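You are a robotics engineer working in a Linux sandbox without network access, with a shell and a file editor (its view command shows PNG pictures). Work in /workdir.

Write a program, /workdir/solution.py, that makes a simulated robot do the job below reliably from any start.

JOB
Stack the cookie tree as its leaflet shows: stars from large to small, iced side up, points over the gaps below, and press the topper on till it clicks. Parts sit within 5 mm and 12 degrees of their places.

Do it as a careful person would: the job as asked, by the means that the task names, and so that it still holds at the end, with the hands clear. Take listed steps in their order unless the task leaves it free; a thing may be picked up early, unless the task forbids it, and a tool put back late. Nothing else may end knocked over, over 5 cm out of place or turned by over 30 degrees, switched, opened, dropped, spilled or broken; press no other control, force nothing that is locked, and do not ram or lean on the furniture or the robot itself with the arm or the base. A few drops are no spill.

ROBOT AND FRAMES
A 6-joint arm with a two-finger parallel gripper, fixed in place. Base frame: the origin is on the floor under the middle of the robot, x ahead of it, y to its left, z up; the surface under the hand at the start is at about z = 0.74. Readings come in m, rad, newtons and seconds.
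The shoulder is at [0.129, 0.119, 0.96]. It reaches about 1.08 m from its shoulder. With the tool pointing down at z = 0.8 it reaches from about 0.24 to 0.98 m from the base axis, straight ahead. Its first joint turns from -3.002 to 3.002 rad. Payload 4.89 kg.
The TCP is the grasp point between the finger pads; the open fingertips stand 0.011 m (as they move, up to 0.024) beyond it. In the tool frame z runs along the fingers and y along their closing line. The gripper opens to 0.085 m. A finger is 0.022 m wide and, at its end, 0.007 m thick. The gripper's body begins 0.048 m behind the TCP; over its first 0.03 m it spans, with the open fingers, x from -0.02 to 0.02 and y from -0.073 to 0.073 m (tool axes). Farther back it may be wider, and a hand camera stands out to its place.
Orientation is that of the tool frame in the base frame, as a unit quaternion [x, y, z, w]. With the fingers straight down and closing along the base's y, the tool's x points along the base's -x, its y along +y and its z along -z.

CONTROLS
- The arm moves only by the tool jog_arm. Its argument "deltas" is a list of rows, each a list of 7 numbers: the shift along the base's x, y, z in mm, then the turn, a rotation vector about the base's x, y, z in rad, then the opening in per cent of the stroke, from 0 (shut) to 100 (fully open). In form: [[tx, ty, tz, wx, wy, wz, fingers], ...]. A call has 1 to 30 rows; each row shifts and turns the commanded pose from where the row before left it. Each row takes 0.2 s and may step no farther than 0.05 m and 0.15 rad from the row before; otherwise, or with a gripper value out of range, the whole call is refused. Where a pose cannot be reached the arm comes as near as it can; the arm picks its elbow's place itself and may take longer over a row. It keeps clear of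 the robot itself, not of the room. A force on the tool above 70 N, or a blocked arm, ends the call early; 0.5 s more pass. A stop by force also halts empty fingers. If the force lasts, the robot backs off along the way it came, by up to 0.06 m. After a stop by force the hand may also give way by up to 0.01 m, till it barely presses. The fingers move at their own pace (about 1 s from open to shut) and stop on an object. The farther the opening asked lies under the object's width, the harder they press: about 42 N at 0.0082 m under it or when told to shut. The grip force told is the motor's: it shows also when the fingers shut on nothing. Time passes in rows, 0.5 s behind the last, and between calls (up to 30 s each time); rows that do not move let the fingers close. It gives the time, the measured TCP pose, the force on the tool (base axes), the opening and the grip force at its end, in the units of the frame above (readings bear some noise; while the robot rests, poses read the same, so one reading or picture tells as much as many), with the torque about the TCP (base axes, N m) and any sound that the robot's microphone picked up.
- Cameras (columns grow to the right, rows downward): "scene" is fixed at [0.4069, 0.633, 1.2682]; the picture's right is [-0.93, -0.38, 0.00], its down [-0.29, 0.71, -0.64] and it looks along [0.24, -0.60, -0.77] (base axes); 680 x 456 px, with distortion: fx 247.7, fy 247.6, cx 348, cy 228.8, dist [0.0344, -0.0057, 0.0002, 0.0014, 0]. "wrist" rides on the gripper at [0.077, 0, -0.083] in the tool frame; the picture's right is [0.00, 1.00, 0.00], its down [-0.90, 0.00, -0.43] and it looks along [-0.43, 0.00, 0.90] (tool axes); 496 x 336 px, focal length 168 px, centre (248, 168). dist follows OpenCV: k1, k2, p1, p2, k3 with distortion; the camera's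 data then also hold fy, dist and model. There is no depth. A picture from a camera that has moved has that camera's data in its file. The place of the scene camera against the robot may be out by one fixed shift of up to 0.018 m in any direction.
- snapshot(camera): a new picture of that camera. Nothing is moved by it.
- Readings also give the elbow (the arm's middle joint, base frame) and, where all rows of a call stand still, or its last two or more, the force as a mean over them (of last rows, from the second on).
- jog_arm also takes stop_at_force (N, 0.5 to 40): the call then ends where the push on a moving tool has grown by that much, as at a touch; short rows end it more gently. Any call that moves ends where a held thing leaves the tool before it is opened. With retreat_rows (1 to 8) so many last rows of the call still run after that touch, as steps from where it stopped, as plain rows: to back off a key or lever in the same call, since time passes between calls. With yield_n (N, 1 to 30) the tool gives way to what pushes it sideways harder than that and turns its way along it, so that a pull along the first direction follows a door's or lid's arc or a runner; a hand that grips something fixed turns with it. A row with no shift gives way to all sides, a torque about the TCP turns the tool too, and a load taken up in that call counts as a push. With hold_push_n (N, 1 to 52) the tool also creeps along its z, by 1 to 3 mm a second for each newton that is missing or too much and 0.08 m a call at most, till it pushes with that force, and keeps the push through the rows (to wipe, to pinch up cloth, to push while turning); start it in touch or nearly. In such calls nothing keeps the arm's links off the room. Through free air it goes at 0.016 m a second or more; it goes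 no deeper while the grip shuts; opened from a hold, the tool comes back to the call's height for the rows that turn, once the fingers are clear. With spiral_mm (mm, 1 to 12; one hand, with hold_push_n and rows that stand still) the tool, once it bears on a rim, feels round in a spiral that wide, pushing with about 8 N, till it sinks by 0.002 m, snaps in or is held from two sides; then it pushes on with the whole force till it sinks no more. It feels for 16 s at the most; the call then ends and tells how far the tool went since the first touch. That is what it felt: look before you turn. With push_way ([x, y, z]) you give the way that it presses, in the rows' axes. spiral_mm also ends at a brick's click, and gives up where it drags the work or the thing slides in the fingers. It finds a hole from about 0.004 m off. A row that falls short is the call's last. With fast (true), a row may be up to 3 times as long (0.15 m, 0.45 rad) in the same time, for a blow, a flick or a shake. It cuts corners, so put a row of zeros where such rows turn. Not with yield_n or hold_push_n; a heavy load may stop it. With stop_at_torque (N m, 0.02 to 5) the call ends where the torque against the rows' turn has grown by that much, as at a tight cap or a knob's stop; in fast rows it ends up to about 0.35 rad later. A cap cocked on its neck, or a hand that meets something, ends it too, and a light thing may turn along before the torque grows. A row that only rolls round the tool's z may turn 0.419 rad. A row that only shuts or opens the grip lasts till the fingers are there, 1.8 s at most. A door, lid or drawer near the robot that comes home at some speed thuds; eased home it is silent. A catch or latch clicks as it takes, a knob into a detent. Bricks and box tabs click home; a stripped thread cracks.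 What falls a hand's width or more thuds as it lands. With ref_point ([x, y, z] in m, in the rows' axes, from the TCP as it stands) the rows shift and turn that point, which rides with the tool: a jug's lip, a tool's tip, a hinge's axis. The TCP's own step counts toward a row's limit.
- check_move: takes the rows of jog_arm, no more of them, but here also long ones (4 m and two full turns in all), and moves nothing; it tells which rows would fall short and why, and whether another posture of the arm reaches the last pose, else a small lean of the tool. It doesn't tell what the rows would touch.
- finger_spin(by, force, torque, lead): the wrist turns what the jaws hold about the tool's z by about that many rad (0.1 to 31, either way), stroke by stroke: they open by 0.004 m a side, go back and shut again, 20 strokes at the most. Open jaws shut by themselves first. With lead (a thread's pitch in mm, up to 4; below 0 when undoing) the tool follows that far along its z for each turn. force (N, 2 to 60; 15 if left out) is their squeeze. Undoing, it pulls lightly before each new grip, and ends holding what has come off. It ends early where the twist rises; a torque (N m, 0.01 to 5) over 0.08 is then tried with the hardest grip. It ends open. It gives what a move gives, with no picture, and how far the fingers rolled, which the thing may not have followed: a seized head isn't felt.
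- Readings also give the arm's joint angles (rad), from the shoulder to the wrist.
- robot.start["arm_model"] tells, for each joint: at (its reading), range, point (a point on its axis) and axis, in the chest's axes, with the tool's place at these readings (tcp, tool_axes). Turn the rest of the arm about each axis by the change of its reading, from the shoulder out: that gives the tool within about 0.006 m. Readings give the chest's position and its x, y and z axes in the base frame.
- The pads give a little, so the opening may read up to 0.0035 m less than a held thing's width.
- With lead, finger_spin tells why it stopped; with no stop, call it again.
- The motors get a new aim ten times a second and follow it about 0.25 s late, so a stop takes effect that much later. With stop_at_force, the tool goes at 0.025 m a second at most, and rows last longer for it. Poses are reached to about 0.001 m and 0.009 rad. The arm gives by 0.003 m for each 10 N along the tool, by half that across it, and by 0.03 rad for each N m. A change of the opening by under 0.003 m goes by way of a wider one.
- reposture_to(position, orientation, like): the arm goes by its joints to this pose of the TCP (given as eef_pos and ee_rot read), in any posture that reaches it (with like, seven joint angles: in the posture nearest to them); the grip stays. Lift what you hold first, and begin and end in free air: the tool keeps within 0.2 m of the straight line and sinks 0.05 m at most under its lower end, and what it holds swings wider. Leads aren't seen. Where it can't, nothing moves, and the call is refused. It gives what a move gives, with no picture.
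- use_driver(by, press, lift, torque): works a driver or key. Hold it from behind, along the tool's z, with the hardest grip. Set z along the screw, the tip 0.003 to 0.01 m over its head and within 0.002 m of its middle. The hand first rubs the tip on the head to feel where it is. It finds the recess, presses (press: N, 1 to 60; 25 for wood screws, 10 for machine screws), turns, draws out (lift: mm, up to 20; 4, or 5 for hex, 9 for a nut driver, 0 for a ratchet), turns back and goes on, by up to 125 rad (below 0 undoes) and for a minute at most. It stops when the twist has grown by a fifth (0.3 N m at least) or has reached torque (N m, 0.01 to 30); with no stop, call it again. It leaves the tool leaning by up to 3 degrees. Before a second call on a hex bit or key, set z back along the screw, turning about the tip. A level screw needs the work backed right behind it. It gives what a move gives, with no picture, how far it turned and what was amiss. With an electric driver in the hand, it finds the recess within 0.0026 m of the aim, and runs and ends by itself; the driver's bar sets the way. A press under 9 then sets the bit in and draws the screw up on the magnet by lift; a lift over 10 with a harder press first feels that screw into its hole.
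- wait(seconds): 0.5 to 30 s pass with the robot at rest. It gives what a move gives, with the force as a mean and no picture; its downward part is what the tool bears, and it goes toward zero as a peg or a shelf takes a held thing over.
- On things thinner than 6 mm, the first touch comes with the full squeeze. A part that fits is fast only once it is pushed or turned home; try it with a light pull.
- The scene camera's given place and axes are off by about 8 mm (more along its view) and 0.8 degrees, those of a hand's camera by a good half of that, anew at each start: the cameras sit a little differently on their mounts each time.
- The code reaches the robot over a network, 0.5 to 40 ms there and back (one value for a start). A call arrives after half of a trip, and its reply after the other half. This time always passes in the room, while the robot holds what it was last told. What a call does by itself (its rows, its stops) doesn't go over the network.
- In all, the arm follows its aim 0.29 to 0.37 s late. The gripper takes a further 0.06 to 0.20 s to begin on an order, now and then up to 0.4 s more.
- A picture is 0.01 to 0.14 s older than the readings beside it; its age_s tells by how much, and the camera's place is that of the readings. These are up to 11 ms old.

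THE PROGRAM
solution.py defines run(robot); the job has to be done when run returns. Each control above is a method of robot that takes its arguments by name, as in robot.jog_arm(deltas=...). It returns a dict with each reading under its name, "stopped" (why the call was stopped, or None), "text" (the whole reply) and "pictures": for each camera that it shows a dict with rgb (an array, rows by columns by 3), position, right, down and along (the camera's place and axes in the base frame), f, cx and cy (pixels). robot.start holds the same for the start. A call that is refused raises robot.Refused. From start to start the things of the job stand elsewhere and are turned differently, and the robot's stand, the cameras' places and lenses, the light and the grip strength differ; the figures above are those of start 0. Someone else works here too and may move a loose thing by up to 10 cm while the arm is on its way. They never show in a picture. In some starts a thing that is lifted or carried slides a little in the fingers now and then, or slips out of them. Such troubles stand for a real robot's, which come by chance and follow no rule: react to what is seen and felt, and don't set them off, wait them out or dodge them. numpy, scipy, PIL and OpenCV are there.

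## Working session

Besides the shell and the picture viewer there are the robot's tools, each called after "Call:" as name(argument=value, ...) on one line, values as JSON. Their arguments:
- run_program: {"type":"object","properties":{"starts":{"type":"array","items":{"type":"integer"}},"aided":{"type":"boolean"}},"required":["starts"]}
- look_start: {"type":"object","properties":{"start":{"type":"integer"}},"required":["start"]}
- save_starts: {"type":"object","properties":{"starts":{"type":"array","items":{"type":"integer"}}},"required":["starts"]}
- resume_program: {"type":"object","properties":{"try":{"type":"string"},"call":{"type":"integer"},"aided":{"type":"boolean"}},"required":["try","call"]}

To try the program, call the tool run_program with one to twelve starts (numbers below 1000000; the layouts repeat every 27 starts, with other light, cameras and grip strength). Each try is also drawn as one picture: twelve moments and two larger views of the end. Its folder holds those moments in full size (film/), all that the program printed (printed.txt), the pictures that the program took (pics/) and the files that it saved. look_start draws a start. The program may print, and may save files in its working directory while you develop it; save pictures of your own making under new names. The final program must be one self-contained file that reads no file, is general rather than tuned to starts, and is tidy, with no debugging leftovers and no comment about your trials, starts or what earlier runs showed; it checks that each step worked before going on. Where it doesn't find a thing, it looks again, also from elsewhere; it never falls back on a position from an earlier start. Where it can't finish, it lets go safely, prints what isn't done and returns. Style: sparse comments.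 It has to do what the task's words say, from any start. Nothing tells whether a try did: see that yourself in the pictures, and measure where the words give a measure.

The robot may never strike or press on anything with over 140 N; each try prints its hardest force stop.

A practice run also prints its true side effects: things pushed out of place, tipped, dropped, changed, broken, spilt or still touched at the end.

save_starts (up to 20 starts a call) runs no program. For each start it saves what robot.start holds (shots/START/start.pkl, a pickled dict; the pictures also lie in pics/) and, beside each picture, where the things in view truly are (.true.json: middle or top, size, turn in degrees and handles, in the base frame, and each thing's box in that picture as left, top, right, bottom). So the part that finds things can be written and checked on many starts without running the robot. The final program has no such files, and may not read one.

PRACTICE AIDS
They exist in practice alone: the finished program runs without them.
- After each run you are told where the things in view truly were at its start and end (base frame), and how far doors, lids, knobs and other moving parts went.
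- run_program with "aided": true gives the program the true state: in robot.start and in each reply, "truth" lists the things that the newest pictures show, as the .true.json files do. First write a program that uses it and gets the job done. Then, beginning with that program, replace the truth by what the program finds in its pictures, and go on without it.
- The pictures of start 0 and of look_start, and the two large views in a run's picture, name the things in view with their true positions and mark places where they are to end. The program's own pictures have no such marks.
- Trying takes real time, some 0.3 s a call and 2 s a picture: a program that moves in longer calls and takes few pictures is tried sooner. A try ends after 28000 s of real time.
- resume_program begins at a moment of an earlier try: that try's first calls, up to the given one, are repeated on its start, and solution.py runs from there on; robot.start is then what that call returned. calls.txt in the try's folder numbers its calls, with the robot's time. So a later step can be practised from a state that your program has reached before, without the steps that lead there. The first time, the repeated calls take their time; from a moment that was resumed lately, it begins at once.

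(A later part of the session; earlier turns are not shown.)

```bash
cd /workdir && cat mk.sh && wc -l src/*.py && cat src/a_geo.py src/b_room.py src/c_arm.py
```

```text
#!/bin/bash
cd /workdir; ./build.sh a_geo.py b_room.py c_arm.py d_view.py e_fit.py f_find.py g_plan.py h_job.py "$@"
  275 src/a_geo.py
  128 src/b_room.py
   72 src/c_arm.py
   91 src/d_view.py
  136 src/e_fit.py
  296 src/f_find.py
  104 src/g_plan.py
  511 src/h_job.py
   40 src/x_collect.py
   30 src/x_exp1.py
   81 src/x_log.py
    2 src/x_survey.py
 1766 total
"""Stack the cookie tree: a ring and a star in turn, large to small, then the topper."""
import contextlib
import copy
import itertools
from collections import namedtuple

import cv2
import numpy as np
from scipy.spatial.transform import Rotation

TABLE = 0.74
BOARD_THICK, LEAFLET_WIDTH = 0.008, 0.42
BASE_RADIUS, BASE_THICK = 0.075, 0.021
ROD_RADIUS, ROD_TOP = 0.0042, 0.2193
RING_RADIUS, RING_THICK, HOLE_RADIUS = 0.012, 0.011, 0.005
STAR_RADII = [0.057 - 0.005 * k for k in range(8)]
STAR_THICK, STAR_TIP = 0.012, 0.0024
SOCKET_RADIUS, SOCKET_HEIGHT = 0.0102, 0.017
PLATE_RADIUS, PLATE_THICK, TOPPER_HEIGHT = 0.017, 0.0086, 0.0463

STROKE = 0.0853
PAD = 0.011
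SHOULDER = np.array([0.06, 0.0, 0.96])
UP = np.array([0.0, 0.0, 1.0])
DOWN = np.diag([-1.0, 1.0, -1.0])


class Setback(Exception):
    """A step went wrong and may be tried again."""


class NoWay(Setback):
    """The hand cannot get there."""


class GiveUp(Exception):
    """The job cannot be finished."""


# ---------------------------------------------------------------- poses

def pose(position=(0, 0, 0), rotation=None):
    result = np.eye(4)
    result[:3, 3] = position
    if rotation is not None:
        result[:3, :3] = rotation
    return result


def spin(axis, degrees):
    return Rotation.from_euler(axis, degrees, degrees=True).as_matrix()


def aim(heading, tilt):
    """Tool axes with the fingers leaning towards heading and the camera behind them."""
    return spin("ZY", [heading, -tilt]) @ DOWN


def twist(six):
    return pose(six[:3], Rotation.from_rotvec(six[3:]).as_matrix())


def shifted(frame, shift):
    return pose(frame[:3, 3] + shift, frame[:3, :3])


def inverse(frame):
    return pose(-frame[:3, :3].T @ frame[:3, 3], frame[:3, :3].T)


def carry(frame, points):
    return points @ np.swapaxes(frame[..., :3, :3], -1, -2) + frame[..., None, :3, 3]


def unit(vectors):
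    return vectors / (np.linalg.norm(vectors, axis=-1, keepdims=True) + 1e-12)


def wrap(degrees, period=360.0):
    return (degrees + period / 2) % period - period / 2


def level(heading):
    return np.array([np.cos(np.radians(heading)), np.sin(np.radians(heading)), 0.0])


def yaw_of(frame):
    return np.degrees(np.arctan2(frame[1, 0], frame[0, 0]))


def lean_of(frame):
    return np.degrees(np.arccos(np.clip(frame[2, 2], -1, 1)))


def bearing(point):
    return np.degrees(np.arctan2(point[1], point[0] - SHOULDER[0]))


def apart(a, b):
    return np.linalg.norm((a[:3, 3] - b[:3, 3])[:2])


def tool_angles(frame):
    angles = Rotation.from_matrix(frame[:3, :3] @ DOWN).as_euler("ZYX", degrees=True)
    outward = bearing(frame[:3, 3])
    angles[0] = outward + wrap(angles[0] - outward)
    return angles


def line(start, end, step, turn=7.0, ease=False):
    """Tool poses from start (left out) to end; the wrist never turns through its limit."""
    a, b = tool_angles(start), tool_angles(end)
    length = max(np.linalg.norm(end[:3, 3] - start[:3, 3]) / step, np.abs(b - a).sum() / turn)
    count = int(length * (1.3 if ease else 1.0)) + 1
    share = np.arange(1, count + 1)[:, None] / count
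    if ease:
        share = 0.4 * share + 0.6 * share ** 2 * (3 - 2 * share)
    poses = np.tile(np.eye(4), (count, 1, 1))
    poses[:, :3, :3] = spin("ZYX", a + share * (b - a)) @ DOWN
    poses[:, :3, 3] = start[:3, 3] + share * (end[:3, 3] - start[:3, 3])
    return poses


# ---------------------------------------------------------------- shapes

def circle(radius, z, count=32):
    angle = np.arange(count) * 2 * np.pi / count
    return np.c_[radius * np.cos(angle), radius * np.sin(angle), np.full(count, z)]


def prism(outline, shift):
    return np.vstack([outline, outline + shift])


def corners(box):
    return np.array(list(itertools.product(*box)))


def star_outline(radius, valley, tip, points=6):
    half = np.pi / points
    point = np.array([[valley * np.cos(half), -valley * np.sin(half), 0],
                      [radius, -tip, 0], [radius, tip, 0]])
    return np.vstack([point @ spin("z", k * 360 / points).T for k in range(points)])


def star_pieces(outline, shift):
    points = [np.roll(outline, -k, axis=0)[:4] for k in range(0, len(outline), 3)]
    return [prism(flat, shift) for flat in points + [outline[::3]]]


class Shape:
    """Convex pieces and closed surface lines, each with the kind of edge it shows."""

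    def __init__(self, kind, radius, height, pieces, lines=()):
        self.kind, self.radius, self.height = kind, radius, height
        self.pieces, self.lines = pieces, lines
        self.points = np.vstack([piece for piece, _ in pieces])


def star_shape(radius):
    outline = star_outline(radius - 0.0004, max(0.46 * radius, 0.014), STAR_TIP)
    pieces = [(piece, "warm") for piece in star_pieces(outline, STAR_THICK * UP)]
    icing = 0.837 * outline + (STAR_THICK + 0.0002) * UP
    holes = [(circle(HOLE_RADIUS, z, 16), "hole") for z in (0, STAR_THICK)]
    return Shape("star", radius, STAR_THICK, pieces, [(icing, "icing")] + holes)


def ring_shape():
    rim = circle(RING_RADIUS, 0)
    lines = [(rim + z * UP, "any") for z in (0, RING_THICK)]
    lines += [(circle(HOLE_RADIUS, z, 16), "hole") for z in (0.0015, RING_THICK - 0.0015)]
    return Shape("ring", RING_RADIUS, RING_THICK, [(prism(rim, RING_THICK * UP), "any")], lines)


def topper_shape():
    socket = prism(circle(SOCKET_RADIUS, 0), SOCKET_HEIGHT * UP)
    outline = star_outline(PLATE_RADIUS, 0.0088, 0.0003, 5) @ spin("y", -90).T
    outline += [PLATE_THICK / -2, 0, TOPPER_HEIGHT - PLATE_RADIUS]
    pieces = [socket] + star_pieces(outline, [PLATE_THICK, 0, 0])
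    return Shape("topper", PLATE_RADIUS, TOPPER_HEIGHT, [(piece, "warm") for piece in pieces])


def stand_shape(covered=0.0):
    """The stand, with its rod hidden up to the given height over the base."""
    rod = np.vstack([circle(ROD_RADIUS, BASE_THICK + covered), circle(ROD_RADIUS, ROD_TOP - 0.0015),
                     circle(0.0025, ROD_TOP)])
    return Shape("stand", BASE_RADIUS, ROD_TOP, [(rod, "warm")], [(circle(BASE_RADIUS, BASE_THICK, 64), "any")])


STARS = [star_shape(radius) for radius in STAR_RADII]
RING, TOPPER, STAND = ring_shape(), topper_shape(), stand_shape()
ORDER = [shape for star in STARS for shape in (RING, star)] + [TOPPER]


class Thing:
    """A shape whose frame stands in the middle of its underside; match is the share of its edges seen."""

    def __init__(self, shape, frame, match=0.0):
        self.shape, self.frame, self.match = shape, frame, match

    @property
    def middle(self):
        return self.frame[:3, 3] + self.frame[:3, 2] * self.shape.height / 2

    @property
    def points(self):
        return carry(self.frame, self.shape.points)

    def flipped(self):
        return Thing(self.shape, self.frame @ flip(self.shape.height), self.match)


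def flip(height):
    return pose(height * UP, spin("x", 180))


def ranked(things):
    return sorted(things, key=lambda thing: -thing.match)


def fingertip(opening):
    """How far the fingertips stand beyond the TCP; they swing on an arc."""
    return np.sqrt(0.05706 ** 2 - (opening / 2 - 0.0052) ** 2) - 0.0323


def hand_boxes(opening):
    """Boxes in the tool frame; the first four are the fingers."""
    tip, y = fingertip(opening), opening / 2
    finger = [((-PAD, PAD), (y, y + 0.0075), (tip - 0.037, tip)),
              ((-PAD, PAD), (y, y + 0.014), (tip - 0.037, tip - 0.008))]
    knuckle = [((-0.02, 0.02), (y - 0.004, y + 0.031), (-0.07, tip - 0.033))]
    body = [((-0.02, 0.02), (-0.04, 0.04), (-0.09, -0.048)),
            ((-0.02, 0.02), (-0.068, 0.068), (-0.115, -0.065)),
            ((-0.039, 0.039), (-0.039, 0.039), (-0.2, -0.092)),
            ((-0.057, -0.03), (-0.023, 0.023), (-0.125, -0.095)),
            ((0.062, 0.104), (-0.018, 0.018), (-0.122, -0.086)),
            ((0.035, 0.07), (-0.01, 0.01), (-0.135, -0.105))]

    def both(boxes):
        return boxes + [(xs, (-ys[1], -ys[0]), zs) for xs, ys, zs in boxes]

    return np.array(both(finger) + both(knuckle) + body)


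def box_skin(box, spacing):
    axes = [np.linspace(low, high, int((high - low) / spacing) + 2) for low, high in box]
    grid = np.stack(np.meshgrid(*axes), -1).reshape(-1, 3)
    return grid[((grid == box[:, 0]) | (grid == box[:, 1])).any(1)]


def arm_links(tools):
    """Whether each tool pose is in easy reach, and the links as (end, end, radius)."""
    along = tools[:, :3, 2]
    wrist = tools[:, :3, 3] - 0.242 * along
    offset = wrist - SHOULDER
    span = np.hypot(offset[:, 0], offset[:, 1])
    swing = np.arctan2(offset[:, 1], offset[:, 0]) - np.arcsin(0.134 / np.maximum(span, 0.14))
    out = np.c_[np.cos(swing), np.sin(swing), 0 * swing]
    side = np.cross(UP, out)
    back = np.cross(side, along)
    knee = wrist + 0.1 * unit(back)
    ahead, rise = ((knee - SHOULDER) * out).sum(1), knee[:, 2] - SHOULDER[2]
    stretch = np.hypot(ahead, rise)
    slope = np.arctan2(rise, ahead) + np.arccos(
        np.clip((0.425 ** 2 - 0.392 ** 2 + stretch ** 2) / (0.85 * stretch), -1, 1))
    elbow = SHOULDER + 0.425 * (out * np.cos(slope)[:, None] + UP * np.sin(slope)[:, None])
    roll = (tools[:, :3, 1] * side).sum(1)
    easy = ((stretch < 0.811) & (ahead > 0.16) & (span > 0.27) & (roll > -0.96)
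            & (np.linalg.norm(back, axis=1) > 0.4))
    links = [(SHOULDER + 0.138 * side, elbow + 0.138 * side, 0.06),
             (elbow, elbow + 0.14 * side, 0.065),
             (elbow + 0.007 * side, knee - 0.127 * side, 0.06),
             (knee - 0.147 * side, knee, 0.056), (knee, wrist, 0.056)]
    return easy, links


# ---------------------------------------------------------------- free space

CELL = 0.002
GRID_X, GRID_Y = np.arange(0.1, 1.3, CELL), np.arange(-0.8, 1.0, CELL)
GRID = np.stack(np.meshgrid(GRID_X, GRID_Y, indexing="ij"), -1)


def cell_of(points):
    index = np.rint((points[..., :2] - GRID[0, 0]) / CELL).astype(int)
    return np.clip(index[..., 0], 0, len(GRID_X) - 1), np.clip(index[..., 1], 0, len(GRID_Y) - 1)


def around(point, radius):
    return np.linalg.norm(GRID - point[:2], axis=2) < radius


def disc(radius):
    reach = int(round(radius / CELL))
    return cv2.getStructuringElement(cv2.MORPH_ELLIPSE, (2 * reach + 1,) * 2)


def paint(image, points, value):
    """Fill the outline of a convex piece into a map of the table."""
    cells = (points[:, 1::-1] - GRID[0, 0, ::-1]) / CELL
    cv2.fillConvexPoly(image, cv2.convexHull(np.rint(cells * 16).astype(np.int32)), value, shift=4)


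class Space:
    """A height map of what stands on the table, and the rod."""

    def __init__(self, ground, things=(), stand=None):
        height = ground.copy()
        pieces = [carry(thing.frame, piece) for thing in things for piece, _ in thing.shape.pieces]
        self.rod = None
        if stand is not None:
            pieces.append(carry(stand.frame, STAND.lines[0][0]))
            self.rod = stand.frame[:3, 3] + np.linspace(BASE_THICK, ROD_TOP, 41)[:, None] * UP
        layer = np.zeros_like(height)
        for piece in sorted(pieces, key=lambda piece: piece[:, 2].max()):
            paint(layer, piece, float(piece[:, 2].max()))
        self.height = np.maximum(height, layer)
        self.grown = {}

    def under(self, points, margin):
        if margin not in self.grown:
            kernel = disc(margin) if margin < 0.02 else np.ones(disc(margin).shape, np.uint8)
            self.grown[margin] = cv2.dilate(self.height, kernel)
        return self.grown[margin][cell_of(points)]

    def above(self, tools, points, margin, gap):
        points = carry(tools, points)
        return (points[..., 2] - self.under(points, margin)).min(1) > gap

    def arm_free(self, tools, slack):
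        free, links = arm_links(tools)
        for a, b, radius in links:
            spine = a[:, None] + np.linspace(0, 1, 6)[:, None] * (b - a)[:, None]
            free &= (spine[..., 2] - self.under(spine, 0.05)).min(1) > radius
            if self.rod is not None:
                to_rod, axis = self.rod[::4] - a[:, None], (b - a)[:, None]
                share = np.clip((to_rod * axis).sum(2) / (axis ** 2).sum(2), 0, 1)
                distance = np.linalg.norm(to_rod - share[..., None] * axis, axis=2).min(1)
                free &= distance > radius + 0.012 + slack
        return free

    def rod_gap(self, tools, boxes):
        if self.rod is None:
            return np.ones(len(tools))
        rod = ((self.rod - tools[:, None, :3, 3]) @ tools[:, :3, :3])[:, :, None]
        outside = np.maximum(np.maximum(boxes[..., 0] - rod, rod - boxes[..., 1]), 0)
        return np.linalg.norm(outside, axis=3).min((1, 2)) - ROD_RADIUS

    def free(self, tools, opening, load=None, margin=0.002, gap=0.0, threaded=False):
        """Which tool poses keep arm, hand and load (a Thing in the tool frame) off everything."""
        tools = np.reshape(tools, (-1, 4, 4))
        free = self.arm_free(tools, gap)
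        tools, boxes = tools[free], hand_boxes(opening)
        if not len(tools):
            return free
        fingers = np.vstack([box_skin(box, 0.005) for box in boxes[:4]])
        body = np.vstack([box_skin(box, 0.02) for box in boxes[4:]])
        clear = self.above(tools, fingers, margin, gap) & self.above(tools, body, 0.01, gap + 0.002)
        clear &= self.rod_gap(tools, boxes[6 * threaded:]) > 0.004 + gap
        if load is not None:
            clear &= self.above(tools, carry(load.frame, load.shape.points), 0.01, gap)
            extent = np.c_[load.shape.points.min(0), load.shape.points.max(0)]
            clear &= self.rod_gap(tools @ load.frame, extent[None]) > 0.004 + gap
        free[free] = clear
        return free

    def route(self, start, goal, opening, load=None):
        """Corner poses of a free way from start to goal, or None."""
        def passable(a, b):
            poses = line(a, b, 0.01, 4.0)
            from_ends = np.min([np.linalg.norm(poses[:, :3, 3] - end[:3, 3], axis=1)
                                for end in (start, goal)], axis=0)
            far = from_ends > 0.04
            leaving = np.linalg.norm(poses[:, :3, 3] - start[:3, 3], axis=1) < 0.04
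            near = ~far & ~(leaving & hemmed_in & (b[2, 3] > a[2, 3] + 0.02))
            return (self.free(poses[far], opening, load, 0.01, 0.01).all()
                    and self.free(poses[near], opening, load, 0.004, 0.001).all())

        def exits(end):
            inward = -level(bearing(end[:3, 3]))
            upright = aim(tool_angles(end)[0], 15)
            for height in (end[2, 3] + 0.04, 0.9, 1.02, 1.08):
                for pull, rotation in itertools.product((0, 0.06, 0.15, -0.06), (end[:3, :3], upright)):
                    if height >= end[2, 3]:
                        yield pose(end[:3, 3] + (height - end[2, 3]) * UP + pull * inward, rotation)

        def length(way):
            return sum(np.linalg.norm(b[:3, 3] - a[:3, 3]) + 0.03 for a, b in zip(way, way[1:]))

        hemmed_in = not self.free(start, opening, load, 0.004, 0.001)[0]
        if passable(start, goal):
            return [goal]
        firsts = [start] + [p for p in exits(start) if passable(start, p)]
        lasts = [goal] + [p for p in exits(goal) if passable(p, goal)]
        ways = sorted(([start, a, b, goal] for a in firsts for b in lasts), key=length)
        hub = pose((0.55, 0.15, 1.06), aim(10, 10))
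        for middle in ([], [hub]):
            for _, a, b, _ in ways[:: 1 + len(ways) // 150]:
                way = [a] + middle + [b]
                if all(passable(p, q) for p, q in zip(way, way[1:])):
                    return [p for p in way if p is not start and p is not goal] + [goal]
        return None



# ---------------------------------------------------------------- motion

class Arm:
    """Moves the tool by absolute poses: target is where it is told to be, tool where it is."""

    def __init__(self, robot):
        self.robot = robot
        self.read(robot.start)
        self.target, self.opening = self.tool, STROKE
        self.clicked = False

    def read(self, reply):
        self.reply, self.width = reply, reply["width"]
        self.tool = pose(reply["eef_pos"], Rotation.from_quat(reply["ee_rot"]).as_matrix())

    def send(self, poses, **options):
        """Go through these poses; tells if a touch that was asked for ended the move."""
        for first in range(0, len(poses), 30):
            rows = []
            for step in poses[first:first + 30]:
                turn = Rotation.from_matrix(step[:3, :3] @ self.target[:3, :3].T).as_rotvec()
                shift = 1000 * (step[:3, 3] - self.target[:3, 3])
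                rows.append([float(v) for v in (*shift, *turn, min(100, 100 * self.opening / STROKE))])
                self.target = step
            self.read(self.robot.jog_arm(deltas=rows, **options))
            self.clicked |= any(sound in str(self.reply.get("heard")) for sound in ("snap", "click"))
            stopped = self.reply["stopped"]
            if stopped or "yield_n" in options:
                self.target = self.tool
            if stopped and "as was asked" not in stopped:
                raise Setback(stopped.split(";")[0])
            if stopped:
                return True
        return False

    def follow(self, way, step=0.045):
        ends = [self.target] + list(way)
        self.send([p for a, b in zip(ends, ends[1:]) for p in (*line(a, b, step, ease=True), b)])

    def move_by(self, shift):
        self.follow([shifted(self.target, shift)], 0.02)

    def lower(self, depth, step, force, **options):
        """Go down by this much; tells if something bars the way. A touch counts once it repeats."""
        bottom, touch = self.target[2, 3] - depth, np.inf
        for _ in range(12):
            way = line(self.target, shifted(self.target, (bottom - self.target[2, 3]) * UP), step)
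            if self.send(way[:30], stop_at_force=force, **options):
                if self.tool[2, 3] > touch - 0.0004:
                    break
                touch = self.tool[2, 3]
            elif len(way) <= 30:
                return False
        return True

    def grip(self, opening):
        self.opening = float(np.clip(opening, 0, STROKE))
        self.send([self.target])

    def holding(self):
        self.send([self.target])
        return self.width > self.opening + 0.001 and self.reply["finger_force"] > 2

    def settle(self, goal):
        """The joints stick a little: nudge until the readings agree with the goal."""
        for _ in range(4):
            error = goal[:3, 3] - self.tool[:3, 3]
            if np.linalg.norm(error) < 0.0006:
                break
            self.send([shifted(self.target, 0.7 * error)])
```

```bash
cd /workdir && cat src/d_view.py src/e_fit.py
```

```text
# ---------------------------------------------------------------- pictures

MOUNT = pose((0.077, 0, -0.083), spin("ZX", [90, -25.5]))


def sample(image, pixels):
    flat = pixels.reshape(-1, 2)
    padded = np.vstack([flat, np.zeros((-len(flat) % 1024, 2))]).astype(np.float32)
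    values = cv2.remap(image, padded.reshape(-1, 1024, 2), None, cv2.INTER_LINEAR)
    return values.reshape(-1, *image.shape[2:])[:len(flat)].reshape(pixels.shape[:-1] + image.shape[2:])


def warmth(rgb):
    return (rgb[..., 0] - rgb[..., 2]) / (rgb.sum(-1) + 0.1)


class Eye:
    """What all pictures share: the colour balance and the camera's seat on its mount."""

    def __init__(self, picture, tool):
        self.offset = (tool @ MOUNT)[:3, 3] - picture["position"]
        rgb = picture["rgb"].reshape(-1, 3) / 255.0
        rgb = rgb[(rgb.min(1) > 0.2) & (rgb.max(1) < 0.9)]
        self.gain = 1 / np.median(rgb / rgb.mean(1, keepdims=True), axis=0)
        self.seat = np.eye(4)


class View:
    def __init__(self, eye, picture, opening, load=None):
        self.eye, self.load = eye, load
        axes = np.c_[picture["right"], picture["down"], picture["along"]]
        self.told = pose(picture["position"] + eye.offset, Rotation.from_matrix(axes).as_matrix())
        self.focal, self.centre = picture["f"], np.array([picture["cx"], picture["cy"]]) - 0.5
        self.rgb = (picture["rgb"] * eye.gain / 255).astype(np.float32)
        self.clear = np.ones(self.rgb.shape[:2], np.float32)
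        for box in hand_boxes(opening)[:7]:
            self.hide(carry(self.told @ inverse(MOUNT), corners(box)))
        self.clear[:2] = self.clear[-2:] = self.clear[:, :2] = self.clear[:, -2:] = 0

    @property
    def camera(self):
        return self.told @ self.eye.seat

    def project(self, points):
        local = (points - self.camera[:3, 3]) @ self.camera[:3, :3]
        return self.focal * local[..., :2] / np.maximum(local[..., 2:], 0.004) + self.centre

    def hide(self, points):
        hull = cv2.convexHull(np.rint(self.project(points)).astype(np.int32))
        cv2.fillConvexPoly(self.clear, hull, 0)
        cv2.polylines(self.clear, [hull], True, 0, 7)

    def without(self, things):
        """This view with what these things and the held part cover left out."""
        view = copy.copy(self)
        view.clear = self.clear.copy()
        for thing in filter(None, [self.load, *things]):
            for piece, _ in thing.shape.pieces:
                view.hide(carry(thing.frame, piece))
        return view

    def sharpness(self, points):
        """Pixels per millimetre on a level surface at these points; 0 where they don't show."""
        sight = self.camera[:3, 3] - points
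        distance = np.linalg.norm(sight, axis=-1)
        shown = (sample(self.clear, self.project(points)) > 0.99) & (sight @ self.camera[:3, 2] < 0)
        return shown * np.sqrt(np.maximum(sight[..., 2], 0) / distance) * self.focal / distance / 1000


def chart(views, height, area=GRID[..., 0] > 0):
    """A map of the table at this height, from the sharpest views with the least glare."""
    left, top, width, depth = cv2.boundingRect(cv2.dilate(area.astype(np.uint8), np.ones((41, 41))))
    window = np.s_[top:top + depth, left:left + width]
    points = np.dstack([GRID, np.broadcast_to(height, area.shape)])[window].astype(np.float32)
    total, (weights, sharpest) = np.zeros((*area.shape, 3)), np.zeros((2, *area.shape))
    for view in views:
        rgb, sharpness = sample(view.rgb, view.project(points)), view.sharpness(points)
        glare = cv2.blur(rgb.min(2), (25, 25))
        weight = (sharpness / np.maximum(glare, 0.45)) ** 6
        weight *= cv2.erode(cv2.blur((sharpness > 0).astype(np.float32), (9, 9)), disc(0.006))
        total[window] += weight[..., None] * rgb
        weights[window] += weight
        sharpest[window] = np.maximum(sharpest[window], sharpness * (weight > 0))
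    return (total / (weights[..., None] + 1e-20)).astype(np.float32), sharpest


def best_views(views, point, count):
    rated = sorted(((view.sharpness(point[None])[0], k) for k, view in enumerate(views)), reverse=True)
    return [views[k] for sharpness, k in rated[:count] if sharpness > 0.4 * rated[0][0]]


# ---------------------------------------------------------------- fitting shapes to pictures

EDGE_KINDS = ["warm", "icing", "hole", "any"]
FREE = np.array([0.02, 0.02, 0.02, 0.5, 0.5, 0.5])
LOOSE = np.array([0.01, 0.01, 0.004, 0.2, 0.2, 0.3])
ON_ROD = np.array([0.001, 0.001, 0.004, 0.03, 0.03, 0.3])
SINKING = np.array([0.0003, 0.0003, 0.004, 0.01, 0.01, 0.02])
HINGED = np.array([0.0003, 0.0003, 0.004, 0.01, 0.15, 0.02])
FLAT = np.array([0.02, 0.02, 1e-5, 1e-4, 1e-4, 0.5])


def outward(pixels):
    step = np.roll(pixels, -1, axis=0) - pixels
    sense = np.sign((pixels[:, 0] * step[:, 1] - pixels[:, 1] * step[:, 0]).sum())
    return sense * unit(step[:, ::-1] * [1, -1]), np.linalg.norm(step, axis=1)


def edges_of(thing, view):
    """Points (in the thing's frame) where edges should show, their normals and kinds."""
    loops, hulls = [], []
    for piece, kind in thing.shape.pieces:
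        pixels = view.project(carry(thing.frame, piece))
        order = cv2.convexHull(pixels.astype(np.float32), returnPoints=False)[:, 0]
        loops.append((piece[order], pixels[order], kind))
    eye_level = (inverse(thing.frame) @ view.camera)[2, 3]
    loops += [(loop, view.project(carry(thing.frame, loop)), kind)
              for loop, kind in thing.shape.lines if (eye_level - loop[0, 2]) * np.sign(loop[0, 2] - 0.005) > 0.01]
    found = []
    for number, (loop, pixels, kind) in enumerate(loops):
        normals, lengths = outward(pixels)
        is_hull = number < len(thing.shape.pieces)
        if is_hull:
            hulls.append((normals, (normals * pixels).sum(1)))
        ends = np.cumsum(lengths)
        spacing = max(2.0, ends[-1] / 250)
        along = np.arange(spacing / 2, ends[-1], spacing)
        side = np.searchsorted(ends, along)
        share = ((ends[side] - along) / lengths[side])[:, None]
        points = share * loop[side] + (1 - share) * loop[(side + 1) % len(loop)]
        found.append(np.c_[points, normals[side], np.tile([EDGE_KINDS.index(kind), is_hull], (len(side), 1))])
    found = np.vstack(found)
    pixels = view.project(carry(thing.frame, found[:, :3]))
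    shown = sample(view.clear, pixels) > 0.99
    for normals, limits in hulls:
        shown &= (found[:, 6] == 0) | (((pixels + 1.5 * found[:, 3:5]) @ normals.T > limits).any(1))
    return found[shown, :3], found[shown, 3:5], found[shown, 5].astype(int)


def seek(view, pixels, normals, kinds, reach):
    """How far along its normal each edge really lies, and how plain it is."""
    pitch = max(0.5, reach / 8)
    steps = pitch * np.arange(-round(reach / pitch) - 3, round(reach / pitch) + 4)
    rgb = sample(view.rgb, pixels[:, None] + steps[:, None] * normals[:, None])
    light, warm, pale = rgb.mean(2), warmth(rgb), rgb[..., 2]
    local = light[:, 3:-1] + light[:, 1:-3] + 0.2
    responses = np.stack([
        (warm[:, 1:-3] - warm[:, 3:-1]) / 0.08,
        (pale[:, 2:-2] - np.maximum(pale[:, :-4], pale[:, 4:])) / local / 0.04,
        (light[:, 3:-1] - light[:, 1:-3]) / local / 0.1,
        np.linalg.norm(rgb[:, 3:-1] - rgb[:, 1:-3], axis=2) / local / 0.12])
    rows, steps = np.arange(len(pixels)), steps[2:-2]
    response = responses[kinds, rows]
    before, here, after = response[:, :-2], response[:, 1:-1], response[:, 2:]
    merit = np.sqrt(np.maximum(here, 0)) * np.exp(-0.5 * (steps[1:-1] / reach) ** 2)
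    merit *= (here >= before) & (here >= after)
    best = merit.argmax(1)
    before, here, after = before[rows, best], here[rows, best], after[rows, best]
    peak = np.clip(0.5 * (before - after) / np.minimum(before - 2 * here + after, -1e-6), -0.5, 0.5)
    return steps[1:-1][best] + pitch * peak, np.clip(here, 0, 1) * (merit[rows, best] > 0)


def equations(thing, views, reach):
    """Normal equations for a twist of the thing and of the camera's seat, and the match per view."""
    matrix, vector, matches = np.zeros((12, 12)), np.zeros(12), []
    for view in views:
        points, normals, kinds = edges_of(thing, view)
        if len(points) < 8:
            continue
        relative = inverse(view.camera) @ thing.frame
        local = carry(relative, points)
        scale = view.focal / 1000 / max(np.median(local[:, 2]), 0.03)
        span = max(1.5, reach * scale)
        miss, plain = seek(view, view.project(carry(thing.frame, points)), normals, kinds, span)
        slope = np.c_[normals, -(normals * local[:, :2]).sum(1) / local[:, 2]] * view.focal / local[:, 2:]
        own = slope @ relative[:3, :3]
        rows = np.c_[own, np.cross(points, own), -slope, -np.cross(local, slope)]
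        weight = plain / (1 + (miss / (0.35 * span)) ** 2) ** 1.5
        matrix += rows.T @ (rows * weight[:, None])
        vector += rows.T @ (miss * weight)
        matches.append((len(points), (plain * np.exp(-(miss / max(0.8, 0.6 * scale)) ** 2)).mean()))
    return matrix, vector, np.reshape(matches, (-1, 2))


def difference(a, b):
    step = inverse(a) @ b
    return np.r_[step[:3, 3], Rotation.from_matrix(step[:3, :3]).as_rotvec()]


def fit(thing, views, slack=FREE, reaches=(4, 3, 2, 2, 1, 1), pivot=np.eye(4)):
    """The thing moved to where the views show it.

    Slack tells how freely it moves along and about the pivot's axes. Each round looks for
    the edges within its reach, in millimetres.
    """
    axes = pivot[:3, :3]
    basis = np.block([[axes, np.cross(pivot[:3, 3], axes.T).T], [np.zeros((3, 3)), axes]])
    moved = Thing(thing.shape, thing.frame)
    for reach in reaches:
        matrix, vector, matches = equations(moved, views, reach)
        pull = difference(moved.frame @ pivot, thing.frame @ pivot) / slack ** 2
        step = np.linalg.solve(basis.T @ matrix[:6, :6] @ basis + np.diag(slack ** -2.0), vector[:6] @ basis + pull)
        moved.frame = moved.frame @ pivot @ twist(step) @ inverse(pivot)
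    moved.match = (matches[:, 0] @ matches[:, 1]) / max(matches[:, 0].sum(), 1)
    return moved


def calibrate(eye, sightings, reaches=(2, 2, 1, 1)):
    """Find the camera's seat from (thing, views, slack); the things are moved along."""
    firsts = [thing.frame for thing, _, _ in sightings]
    spread = np.array([0.004] * 3 + [0.008] * 3)
    for reach in reaches:
        matrix, vector = np.diag(spread ** -2.0), difference(eye.seat, np.eye(4)) / spread ** 2
        parts = []
        for (thing, views, slack), first in zip(sightings, firsts):
            full, right, _ = equations(thing, views, reach)
            own = np.linalg.inv(full[:6, :6] + np.diag(slack ** -2.0))
            pull = right[:6] + difference(thing.frame, first) / slack ** 2
            matrix += full[6:, 6:] - full[6:, :6] @ own @ full[:6, 6:]
            vector += right[6:] - full[6:, :6] @ own @ pull
            parts.append((own @ pull, own @ full[:6, 6:]))
        step = np.linalg.solve(matrix, vector)
        eye.seat = eye.seat @ twist(step)
        for (thing, _, _), (alone, coupling) in zip(sightings, parts):
            thing.frame = thing.frame @ twist(alone - coupling @ step)
```

```bash
cd /workdir && cat src/f_find.py
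```

```text
# ---------------------------------------------------------------- finding things

YELLOW = 0.63


def peaks(score, least, spacing, most):
    score = score.copy()
    for _ in range(most):
        cell = np.unravel_index(score.argmax(), score.shape)
        if score[cell] < least:
            break
        yield cell
        cv2.circle(score, (int(cell[1]), int(cell[0])), int(spacing / CELL), float("-inf"), -1)


def band_mean(image, inner, outer):
    reach = int(outer / CELL) + 1
    radius = np.hypot(*np.ogrid[-reach:reach + 1, -reach:reach + 1]) * CELL
    kernel = np.clip(np.minimum(radius - inner, outer - radius) / CELL + 0.5, 0, 1)
    return cv2.filter2D(image.astype(np.float32), -1, kernel / kernel.sum())


def hue(rgb):
    """Among warm colours: 0 for red, 1 for yellow."""
    return (rgb[..., 1] - rgb[..., 2]) / np.maximum(rgb[..., 0] - rgb[..., 2], 0.01)


def opened(mask, kernel):
    return cv2.morphologyEx(mask.astype(np.uint8), cv2.MORPH_OPEN, kernel)


def find_stand(views, shape):
    """The stand is a green disc with a rod."""
    rgb, sharpest = chart(views, TABLE + BASE_THICK)
    green = (rgb[..., 1] - np.maximum(rgb[..., 0], rgb[..., 2] - 0.01)) / (rgb.sum(2) + 0.1)
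    green = np.clip(green / 0.012, 0, 1) * (sharpest > 0.15)
    score = band_mean(green, 0, BASE_RADIUS) - 0.5 * band_mean(green, BASE_RADIUS + 0.01, BASE_RADIUS + 0.03)
    fits = [fit(Thing(shape, pose((*GRID[cell], TABLE))), views, FLAT, (16, 12, 8, 6, 4, 3, 2))
            for cell in peaks(score, 0.3, 0.1, 3)]
    return next((stand for stand in ranked(fits) if stand.match > 0.2), None)


def find_surface(views):
    """Height map of the table with its blue boards."""
    rgb, sharpest = chart(views, TABLE + BOARD_THICK)
    blue = (warmth(rgb) < -0.1) & (sharpest > 0.15)
    if blue.any():
        blue &= rgb[..., 2] - rgb[..., 0] > 0.5 * np.median((rgb[..., 2] - rgb[..., 0])[blue])
    surface = np.full(blue.shape, TABLE, np.float32)
    for contour in cv2.findContours(opened(blue, disc(0.012)), cv2.RETR_EXTERNAL, cv2.CHAIN_APPROX_NONE)[0]:
        if cv2.contourArea(contour) * CELL ** 2 > 0.02:
            box = cv2.boxPoints(cv2.minAreaRect(contour))
            paint(surface, GRID[0, 0] + CELL * box[:, ::-1], TABLE + BOARD_THICK)
    return surface


def find_leaflet(views, stand):
    """Height map of the leaflet, which leans back from a long pale edge behind the stand."""
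    rgb, sharpest = chart(views, TABLE)
    light = np.log(rgb.min(2) + 0.02)
    ahead, aside = (GRID - stand.frame[:2, 3]).transpose(2, 0, 1)
    plain = cv2.erode(((np.abs(warmth(rgb)) < 0.1) & (sharpest > 0.1)).astype(np.uint8), disc(0.006))
    step = np.clip(np.roll(light, -2, axis=0) - np.roll(light, 2, axis=0), -0.1, 0.25) * plain
    behind_stand = (ahead > 0.09) & (ahead < 0.48) & (np.abs(aside) < 0.2)
    half = int(LEAFLET_WIDTH / 2 / CELL)
    edges = []
    for rise in range(-16, 17):
        kernel = cv2.line(np.zeros((33, 2 * half + 1), np.float32), (0, 16 - rise), (2 * half, 16 + rise), 1)
        score = cv2.filter2D(step, -1, kernel / kernel.sum()) * behind_stand
        edges += [(score[cell], rise / half, *GRID[cell]) for cell in peaks(score, 0.06, 0.1, 1)]
    if not edges:
        return np.full(light.shape, TABLE, np.float32)
    _, slope, x, y = max(edges)
    depth = GRID[..., 0] - x - slope * (GRID[..., 1] - y)
    inside = (depth > -0.003) & (np.abs(GRID[..., 1] - y) < LEAFLET_WIDTH / 2 + 0.015)
    return (TABLE + inside * np.clip(1.5 * depth, 0.008, 0.28)).astype(np.float32)


def leanings(frame, height, angle):
    """The frame raised a little and tipped about its middle in six directions."""
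    middle = pose(height / 2 * UP)
    tips = [twist(np.r_[0.002 * UP, np.radians(angle) * level(heading)]) for heading in range(0, 360, 60)]
    return [frame @ middle @ tip @ inverse(middle) for tip in tips]


def best_fit(guesses, views, keep=3):
    """Try all guesses briefly, and the best of them in full."""
    rough = ranked(fit(guess, views, LOOSE, (7, 5, 3)) for guess in guesses)
    return ranked(fit(thing, views, LOOSE) for thing in rough[:keep])[0]


def best_size(star, views):
    """Go through the next sizes for as long as they match better."""
    first = STARS.index(star.shape)
    for shapes in (STARS[first + 1:], STARS[:first][::-1]):
        for shape in shapes:
            other = fit(Thing(shape, star.frame), views, LOOSE)
            if other.match <= star.match:
                break
            star = other
    return star


def icing(star, views):
    """Above 0 if the star's top shows a piped line, below if it shows none, 0 if it is not in view."""
    plain = [np.zeros(0)]
    for view in views:
        points, normals, kinds = edges_of(star, view)
        piped = kinds == EDGE_KINDS.index("icing")
        if piped.sum() > 8:
            plain.append(seek(view, view.project(carry(star.frame, points[piped])), normals[piped], kinds[piped], 1.5)[1])
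    plain = np.concatenate(plain)
    return (plain - 0.25).sum() / (len(plain) + 20)


def star_template(shape, yaw):
    mask = np.zeros((4 * 71, 4 * 71), np.uint8)
    for piece, _ in shape.pieces:
        cells = 4 * (piece @ spin("z", yaw).T)[:, 1::-1] / CELL + 141.5
        cv2.fillConvexPoly(mask, cv2.convexHull(np.rint(cells).astype(np.int32)), 1)
    inside = cv2.resize(mask.astype(np.float32), (71, 71), interpolation=cv2.INTER_AREA)
    around = cv2.dilate(inside, disc(0.012)) - cv2.dilate(inside, disc(0.002))
    return inside / inside.sum() - around / around.sum()


STAR_TEMPLATES = [[(yaw, star_template(shape, yaw)) for yaw in range(0, 60, 6)] for shape in STARS]


def star_guesses(rgb, surface, cell):
    brown = np.clip(warmth(rgb) / 0.05 - 1, 0, 1).astype(np.float32)
    patch = cv2.getRectSubPix(brown, (101, 101), (float(cell[1]), float(cell[0])))
    rated = []
    for shape, templates in zip(STARS, STAR_TEMPLATES):
        scores = np.array([cv2.matchTemplate(patch, template, cv2.TM_CCORR) for _, template in templates])
        turn, row, column = np.unravel_index(scores.argmax(), scores.shape)
        spot = GRID[cell] + CELL * np.array([row - 15, column - 15])
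        frame = pose((*spot, surface[cell_of(spot)]), spin("z", templates[turn][0]))
        rated.append((scores.max(), Thing(shape, frame)))
    return [thing for score, thing in sorted(rated, key=lambda pair: -pair[0])[:2] if score > 0.4]


def topper_guesses(spot):
    upright = [pose(spot, spin("z", yaw)) for yaw in range(0, 180, 30)]
    lying = [pose(spot + SOCKET_RADIUS * UP, spin("ZYZ", [yaw, 95, roll])) @ pose(-0.019 * UP)
             for yaw in range(0, 360, 30) for roll in (0, 60, 120)]
    return [Thing(TOPPER, frame) for frame in upright + lying]


def rim_guesses(spot):
    frames = [pose(spot + RING_RADIUS * UP, spin("ZY", [heading, 90])) for heading in range(0, 180, 30)]
    return [Thing(RING, frame @ pose(-RING_THICK / 2 * UP)) for frame in frames]


def settle_on(guesses, views):
    """The best fit near these guesses, also leaning as on the edge of a board, or upside down."""
    thing = best_fit(guesses, views)
    if thing.match < (0.75 if thing.shape is RING else 0.6) and thing.shape is not TOPPER:
        leaning = [Thing(guess.shape, frame) for guess in guesses for frame in
                   leanings(guess.frame, guess.shape.height, 30 if guess.shape is RING else 9)]
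        thing = best_fit([thing] + leaning, views)
    if thing.shape in STARS:
        thing = best_size(thing, views)
        if icing(thing.flipped(), views) > icing(thing, views):
            thing = best_size(fit(thing.flipped(), views, LOOSE), views)
    return thing


def colours_at(points, views):
    """The colour of each of these points, as a median over the views that show it."""
    pixels = [view.project(points) for view in views]
    rgb = np.array([sample(view.rgb, where) for view, where in zip(views, pixels)])
    hidden = np.array([sample(view.clear, where) < 0.99 for view, where in zip(views, pixels)])
    median = np.ma.median(np.ma.array(rgb, mask=hidden[..., None].repeat(3, 2)), axis=0)
    return median.filled(0)[~hidden.all(0)]


def is_white(ring, views):
    """Whether the upper side of a ring is colourless, and lighter than the ground or its hole."""
    ground = colours_at(ring.middle + circle(0.021, -0.006, 12), views).min(1)
    top = colours_at(carry(ring.frame, circle(0.0085, RING_THICK, 12)), views)
    hole = colours_at(carry(ring.frame, circle(0.0015, RING_THICK - 0.002, 4)), views)
    on_rim = lean_of(ring.frame) > 60
    if on_rim:
        tread = carry(ring.frame, circle(RING_RADIUS, RING_THICK / 2, 48))
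        top = colours_at(tread[tread[:, 2].argsort()[-8:]], views)
    if len(top) < 3 or len(hole) < 1 or len(ground) < 3 + 3 * on_rim or np.mean(np.abs(warmth(top)) < 0.07) < 0.7:
        return False
    light = np.percentile(top.mean(1), 30)
    if on_rim:
        return light > 1.1 * np.percentile(ground, 85) and ring.match > 0.5
    return (light > 1.1 * np.median(ground) and light + ring.match > 1) or light > max(0.55, 1.5 * hole.mean())


def is_real(thing, views, strictness=0.0):
    """Whether a fitted shape has enough of its edges, and the right colour all over."""
    shape = thing.shape
    if not views or thing.match < {"star": 0.25, "ring": 0.42, "topper": 0.33}[shape.kind] + strictness:
        return False
    if shape is RING:
        return is_white(thing, views)
    inner = circle(0.009, STAR_THICK * (1 + thing.frame[2, 2]) / 2)
    if shape is TOPPER:
        inner = np.vstack([0.55 * piece + 0.45 * piece.mean(0) for piece, _ in shape.pieces])
    rgb = colours_at(carry(thing.frame, inner), views)
    if len(rgb) < 10 or np.mean(warmth(rgb) > 0.07) < 0.85:
        return False
    return (np.median(hue(rgb)) > YELLOW) == (shape is TOPPER)


def find_parts(views, surface, area, known):
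    """Stars, rings and the topper that lie on this surface in this area, other than the known things."""
    smooth = cv2.GaussianBlur(surface, (0, 0), 4)
    rgb, sharpest = chart(views, smooth + STAR_THICK, area)
    area = (area & (sharpest > 0.25)).astype(np.uint8)
    found = []

    def consider(guesses):
        nearest = best_views(views, guesses[0].middle, 4) if guesses else []
        if nearest:
            thing = settle_on(guesses, nearest)
            if is_real(thing, nearest) and all(
                    np.linalg.norm(thing.middle - other.middle) > 0.015 for other in known + found):
                found.append(thing)
                paint(area, thing.points, 0)

    for thing in known:
        if thing.middle[2] > surface[cell_of(thing.middle)]:
            paint(area, thing.points, 0)
    warm, yellow = warmth(rgb) > 0.1, hue(rgb) > YELLOW
    for cell in peaks(band_mean(warm * ~yellow * area, 0.005, 0.015), 0.5, 0.02, 40):
        if area[cell]:
            consider(star_guesses(rgb, smooth, cell))
    pale = rgb.min(2)
    rim = band_mean(pale, 0.006, 0.011)
    score = (2 * rim - band_mean(pale, -1, 0.004) - band_mean(pale, 0.014, 0.019)) / (rim + 0.1)
    white = (np.abs(band_mean(warmth(rgb), 0.006, 0.011)) < 0.08) & (rim > 0.3)
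    for cell in peaks(score * area * white, 0.15, 0.018, 16):
        consider([Thing(RING, pose((*GRID[cell], smooth[cell])))])
    if sum(thing.shape is RING for thing in known + found) < len(STARS):
        rgb = chart(views, smooth + 0.022, area)[0]
        white = np.abs(band_mean(warmth(rgb), -1, 0.006)) < 0.08
        score = (band_mean(rgb.min(2), -1, 0.006) - band_mean(rgb.min(2), 0.02, 0.026)) / (rim + 0.1)
        for cell in peaks(score * area * white, 0.2, 0.025, 5):
            consider(rim_guesses(np.append(GRID[cell], smooth[cell])))
    if not any(thing.shape is TOPPER for thing in known):
        blobs = cv2.morphologyEx((yellow & warm).astype(np.uint8), cv2.MORPH_CLOSE, disc(0.004))
        count, labels, sizes, _ = cv2.connectedComponentsWithStats(blobs)
        for k in range(1, count):
            blob = (labels == k) & (area > 0)
            if blob.sum() * CELL ** 2 > 0.0002 and sizes[k, 2:4].max() * CELL < 0.1:
                spot = GRID[blob].mean(0)
                consider(topper_guesses(np.append(spot, smooth[cell_of(spot)])))
    return found


def unexplained(view, shape, known):
    """A picture that is 1 where the shape's colour shows, -1 where it doesn't and 0 on known things."""
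    rgb = cv2.GaussianBlur(view.rgb, (0, 0), 0.7)
    coloured = np.clip(warmth(rgb) / 0.03 - 3, -1, 1)
    coloured[(hue(rgb) > YELLOW) != (shape is TOPPER)] = -1
    coloured = cv2.morphologyEx(coloured, cv2.MORPH_CLOSE, np.ones((3, 3)))
    return cv2.GaussianBlur(coloured * view.without(known).clear, (0, 0), 1)


def find_tumbled(shape, views, area, known):
    """A star or the topper in any pose: first where its colour is left over, then how it fills that place."""
    pictures = [unexplained(view, shape, known) for view in views]

    def filled(points):
        return sum(sample(picture, view.project(points)) for picture, view in zip(pictures, views))

    places = []
    for height in np.arange(TABLE + 0.008, TABLE + ROD_TOP, 0.01):
        score = np.zeros(area[::3, ::3].shape, np.float32)
        spots = GRID[::3, ::3][area[::3, ::3]]
        score[area[::3, ::3]] = np.maximum(filled(np.c_[spots, np.full(len(spots), height)]), 0) ** 2
        score = cv2.GaussianBlur(score, (0, 0), 1.5)
        cell = np.unravel_index(score.argmax(), score.shape)
        places.append((score[cell], *GRID[::3, ::3][cell], height))
    place = np.array(max(places)[1:])

    centre = shape.height / 2 * UP
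    inner = np.vstack([0.85 * piece[::len(piece) // 16 + 1] + 0.15 * piece.mean(0) for piece, _ in shape.pieces]) - centre
    random = np.random.default_rng(0)
    turns = Rotation.from_quat(random.normal(size=(4000, 4))).as_matrix()
    middles = place + random.normal(0, 0.25 * shape.radius, (4000, 3))
    for spread in (0.25, 0.18, 0.12, 0.08, 0.05, 0.03, 0.02):
        points = inner @ turns.transpose(0, 2, 1) + middles[:, None]
        score = filled(points).mean(1) - 100 * np.maximum(TABLE - points[..., 2].min(1), 0)
        best = np.argsort(-score)[:50]
        guesses = [Thing(shape, pose(middles[k] - turns[k] @ centre, turns[k])) for k in best[::5]]
        turns = Rotation.from_rotvec(random.normal(0, spread, (2000, 3))).as_matrix() @ turns[best].repeat(40, 0)
        middles = middles[best].repeat(40, 0) + random.normal(0, 0.6 * spread * shape.radius, (2000, 3))
    return guesses
```

```bash
cd /workdir && cat src/g_plan.py
```

```text
# ---------------------------------------------------------------- grips

class Grip:
    """A tool pose in a part's frame; a firm grip holds the part well enough to mount it."""

    def __init__(self, contact, heading, tilt, width, cost, firm=True, face=np.eye(4)):
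        axes = aim(heading, tilt)
        side = np.copysign(1, tilt)
        overlap = np.interp(abs(tilt), [0, 20, 30], [PAD, 0.005, 0.003])
        edge = np.array([side * PAD, 0, fingertip(width - 0.003)])
        self.tool = face @ pose(contact - side * overlap * level(heading) - axes @ edge, axes)
        self.pivot = pose(contact + 0.005 * UP, spin("z", heading))
        self.width, self.cost, self.firm = width, cost + abs(tilt - 22) / 40, firm
        self.heading = yaw_of(face @ self.pivot)
        self.low, self.style = contact[2], (tilt, width, contact[2])


HOVER = 0.045
TILTS = (0, 20, 27, 34, 43)
LIFTS = ((0.001, 0), (0.003, 1), (0.005, 2.5))


def ring_grips():
    """Across its middle; the last ones are for a ring that stands on its rim."""
    headings = range(0, 360, 15)
    flat = [Grip(low * UP, heading, tilt, 2 * RING_RADIUS, cost)
            for heading in headings for tilt in TILTS for low, cost in LIFTS]
    on_rim = [Grip(-0.002 * UP - 0.002 * level(heading) * np.sign(tilt), heading, tilt, 2 * RING_RADIUS, 5, False)
              for heading in headings for tilt in (45, -45, -60)]
    return flat + on_rim


def star_grips(radius):
    """On two points, opposite or nearer together; those from the plain side are for turning it over."""
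    grips = []
    for half, extra in ((90, 0), (60, 0.4), (30, 0.7)):
        back, side, _ = spin("z", half) @ [radius, STAR_TIP * (half < 90), 0]
        for heading, tilt, (low, cost) in itertools.product(range(half, half + 360, 60), TILTS, LIFTS):
            if 2 * side < STROKE - 0.008:
                place = (low * UP - back * level(heading), heading, tilt, 2 * side)
                grips.append(Grip(*place, cost + extra))
                grips.append(Grip(*place, cost + 1 - extra + 5 * (tilt < 40), False, flip(STAR_THICK)))
    return grips


def topper_grips():
    """On the faces of its plate, or round the socket to stand it up or bring it nearer."""
    faces = [Grip((SOCKET_HEIGHT + 0.002) * UP, heading, tilt, PLATE_THICK, abs(tilt) / 12)
             for heading in (90, 270) for tilt in (0, 12, -12, 25)]
    sockets = [Grip(0.001 * UP, heading, tilt, 2 * SOCKET_RADIUS, 2, False)
               for heading in range(0, 360, 15) for tilt in (40, 52, -52, -60)
               if abs(tilt) > 50 or abs(wrap(heading, 180)) > 50]
    return faces + sockets


GRIPS = {RING: ring_grips(), TOPPER: topper_grips(), **{star: star_grips(star.radius) for star in STARS}}


def awkwardness(tools):
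    """How far tool poses are from facing away from the robot."""
    return np.array([abs(tool_angles(tool)[0] - bearing(tool[:3, 3])) / 70 for tool in tools])


def other_side(tool):
    """A heading for a second view, turned from this tool's towards the easy side."""
    heading = tool_angles(tool)[0]
    return heading - np.copysign(48, heading - bearing(tool[:3, 3]))


Pick = namedtuple("Pick", "cost part grip tool opening direct")


def pick_options(space, part, failed):
    """Each Pick that the hand can make, best first; those like the failed tool poses come last."""
    picks = []
    grips = GRIPS[part.shape]
    for width in {grip.width for grip in grips}:
        left = [grip for grip in grips if grip.width == width]
        for room, margin, cost in ((0.014, 0.004, 0), (0.007, 0.002, 1.5)):
            opening = min(width + room, STROKE)
            tools = np.array([part.frame @ grip.tool for grip in left]).reshape(-1, 4, 4)
            free = tools[:, 2, 2] < -0.45
            for rise, span in ((0, opening), (0, width - 0.003), (0.015, opening)):
                free[free] = space.free(pose(rise * UP) @ tools[free], span, margin=margin)
            free[free] = space.free(pose(HOVER * UP) @ tools[free], opening, margin=0.004, gap=0.002)
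            for grip, tool in zip(itertools.compress(left, free), tools[free]):
                repeats = sum(apart(tool, other) < 0.02 and np.linalg.norm(tool - other) < 0.6 for other in failed)
                total = cost + grip.cost + awkwardness([tool])[0] + 1.5 * repeats
                picks.append(Pick(total, part, grip, tool, opening, False))
            left = list(itertools.compress(left, ~free))
    return sorted(picks, key=lambda pick: pick.cost)


def mount_pose(space, seats, grip):
    """The seat, of those given, at which this grip best slides the part down the rod."""
    tools = np.array([seat @ grip.tool for seat in seats])
    drop = space.rod[-1, 2] + HOVER - seats[0][2, 3]
    for k in np.argsort(awkwardness(tools)):
        way = np.array([shifted(tools[k], rise * UP) for rise in np.linspace(0, drop, 12)])
        if all(space.free(way, gap, threaded=True).all() for gap in (grip.width - 0.003, grip.width + 0.012)):
            return seats[k]
    return None
```

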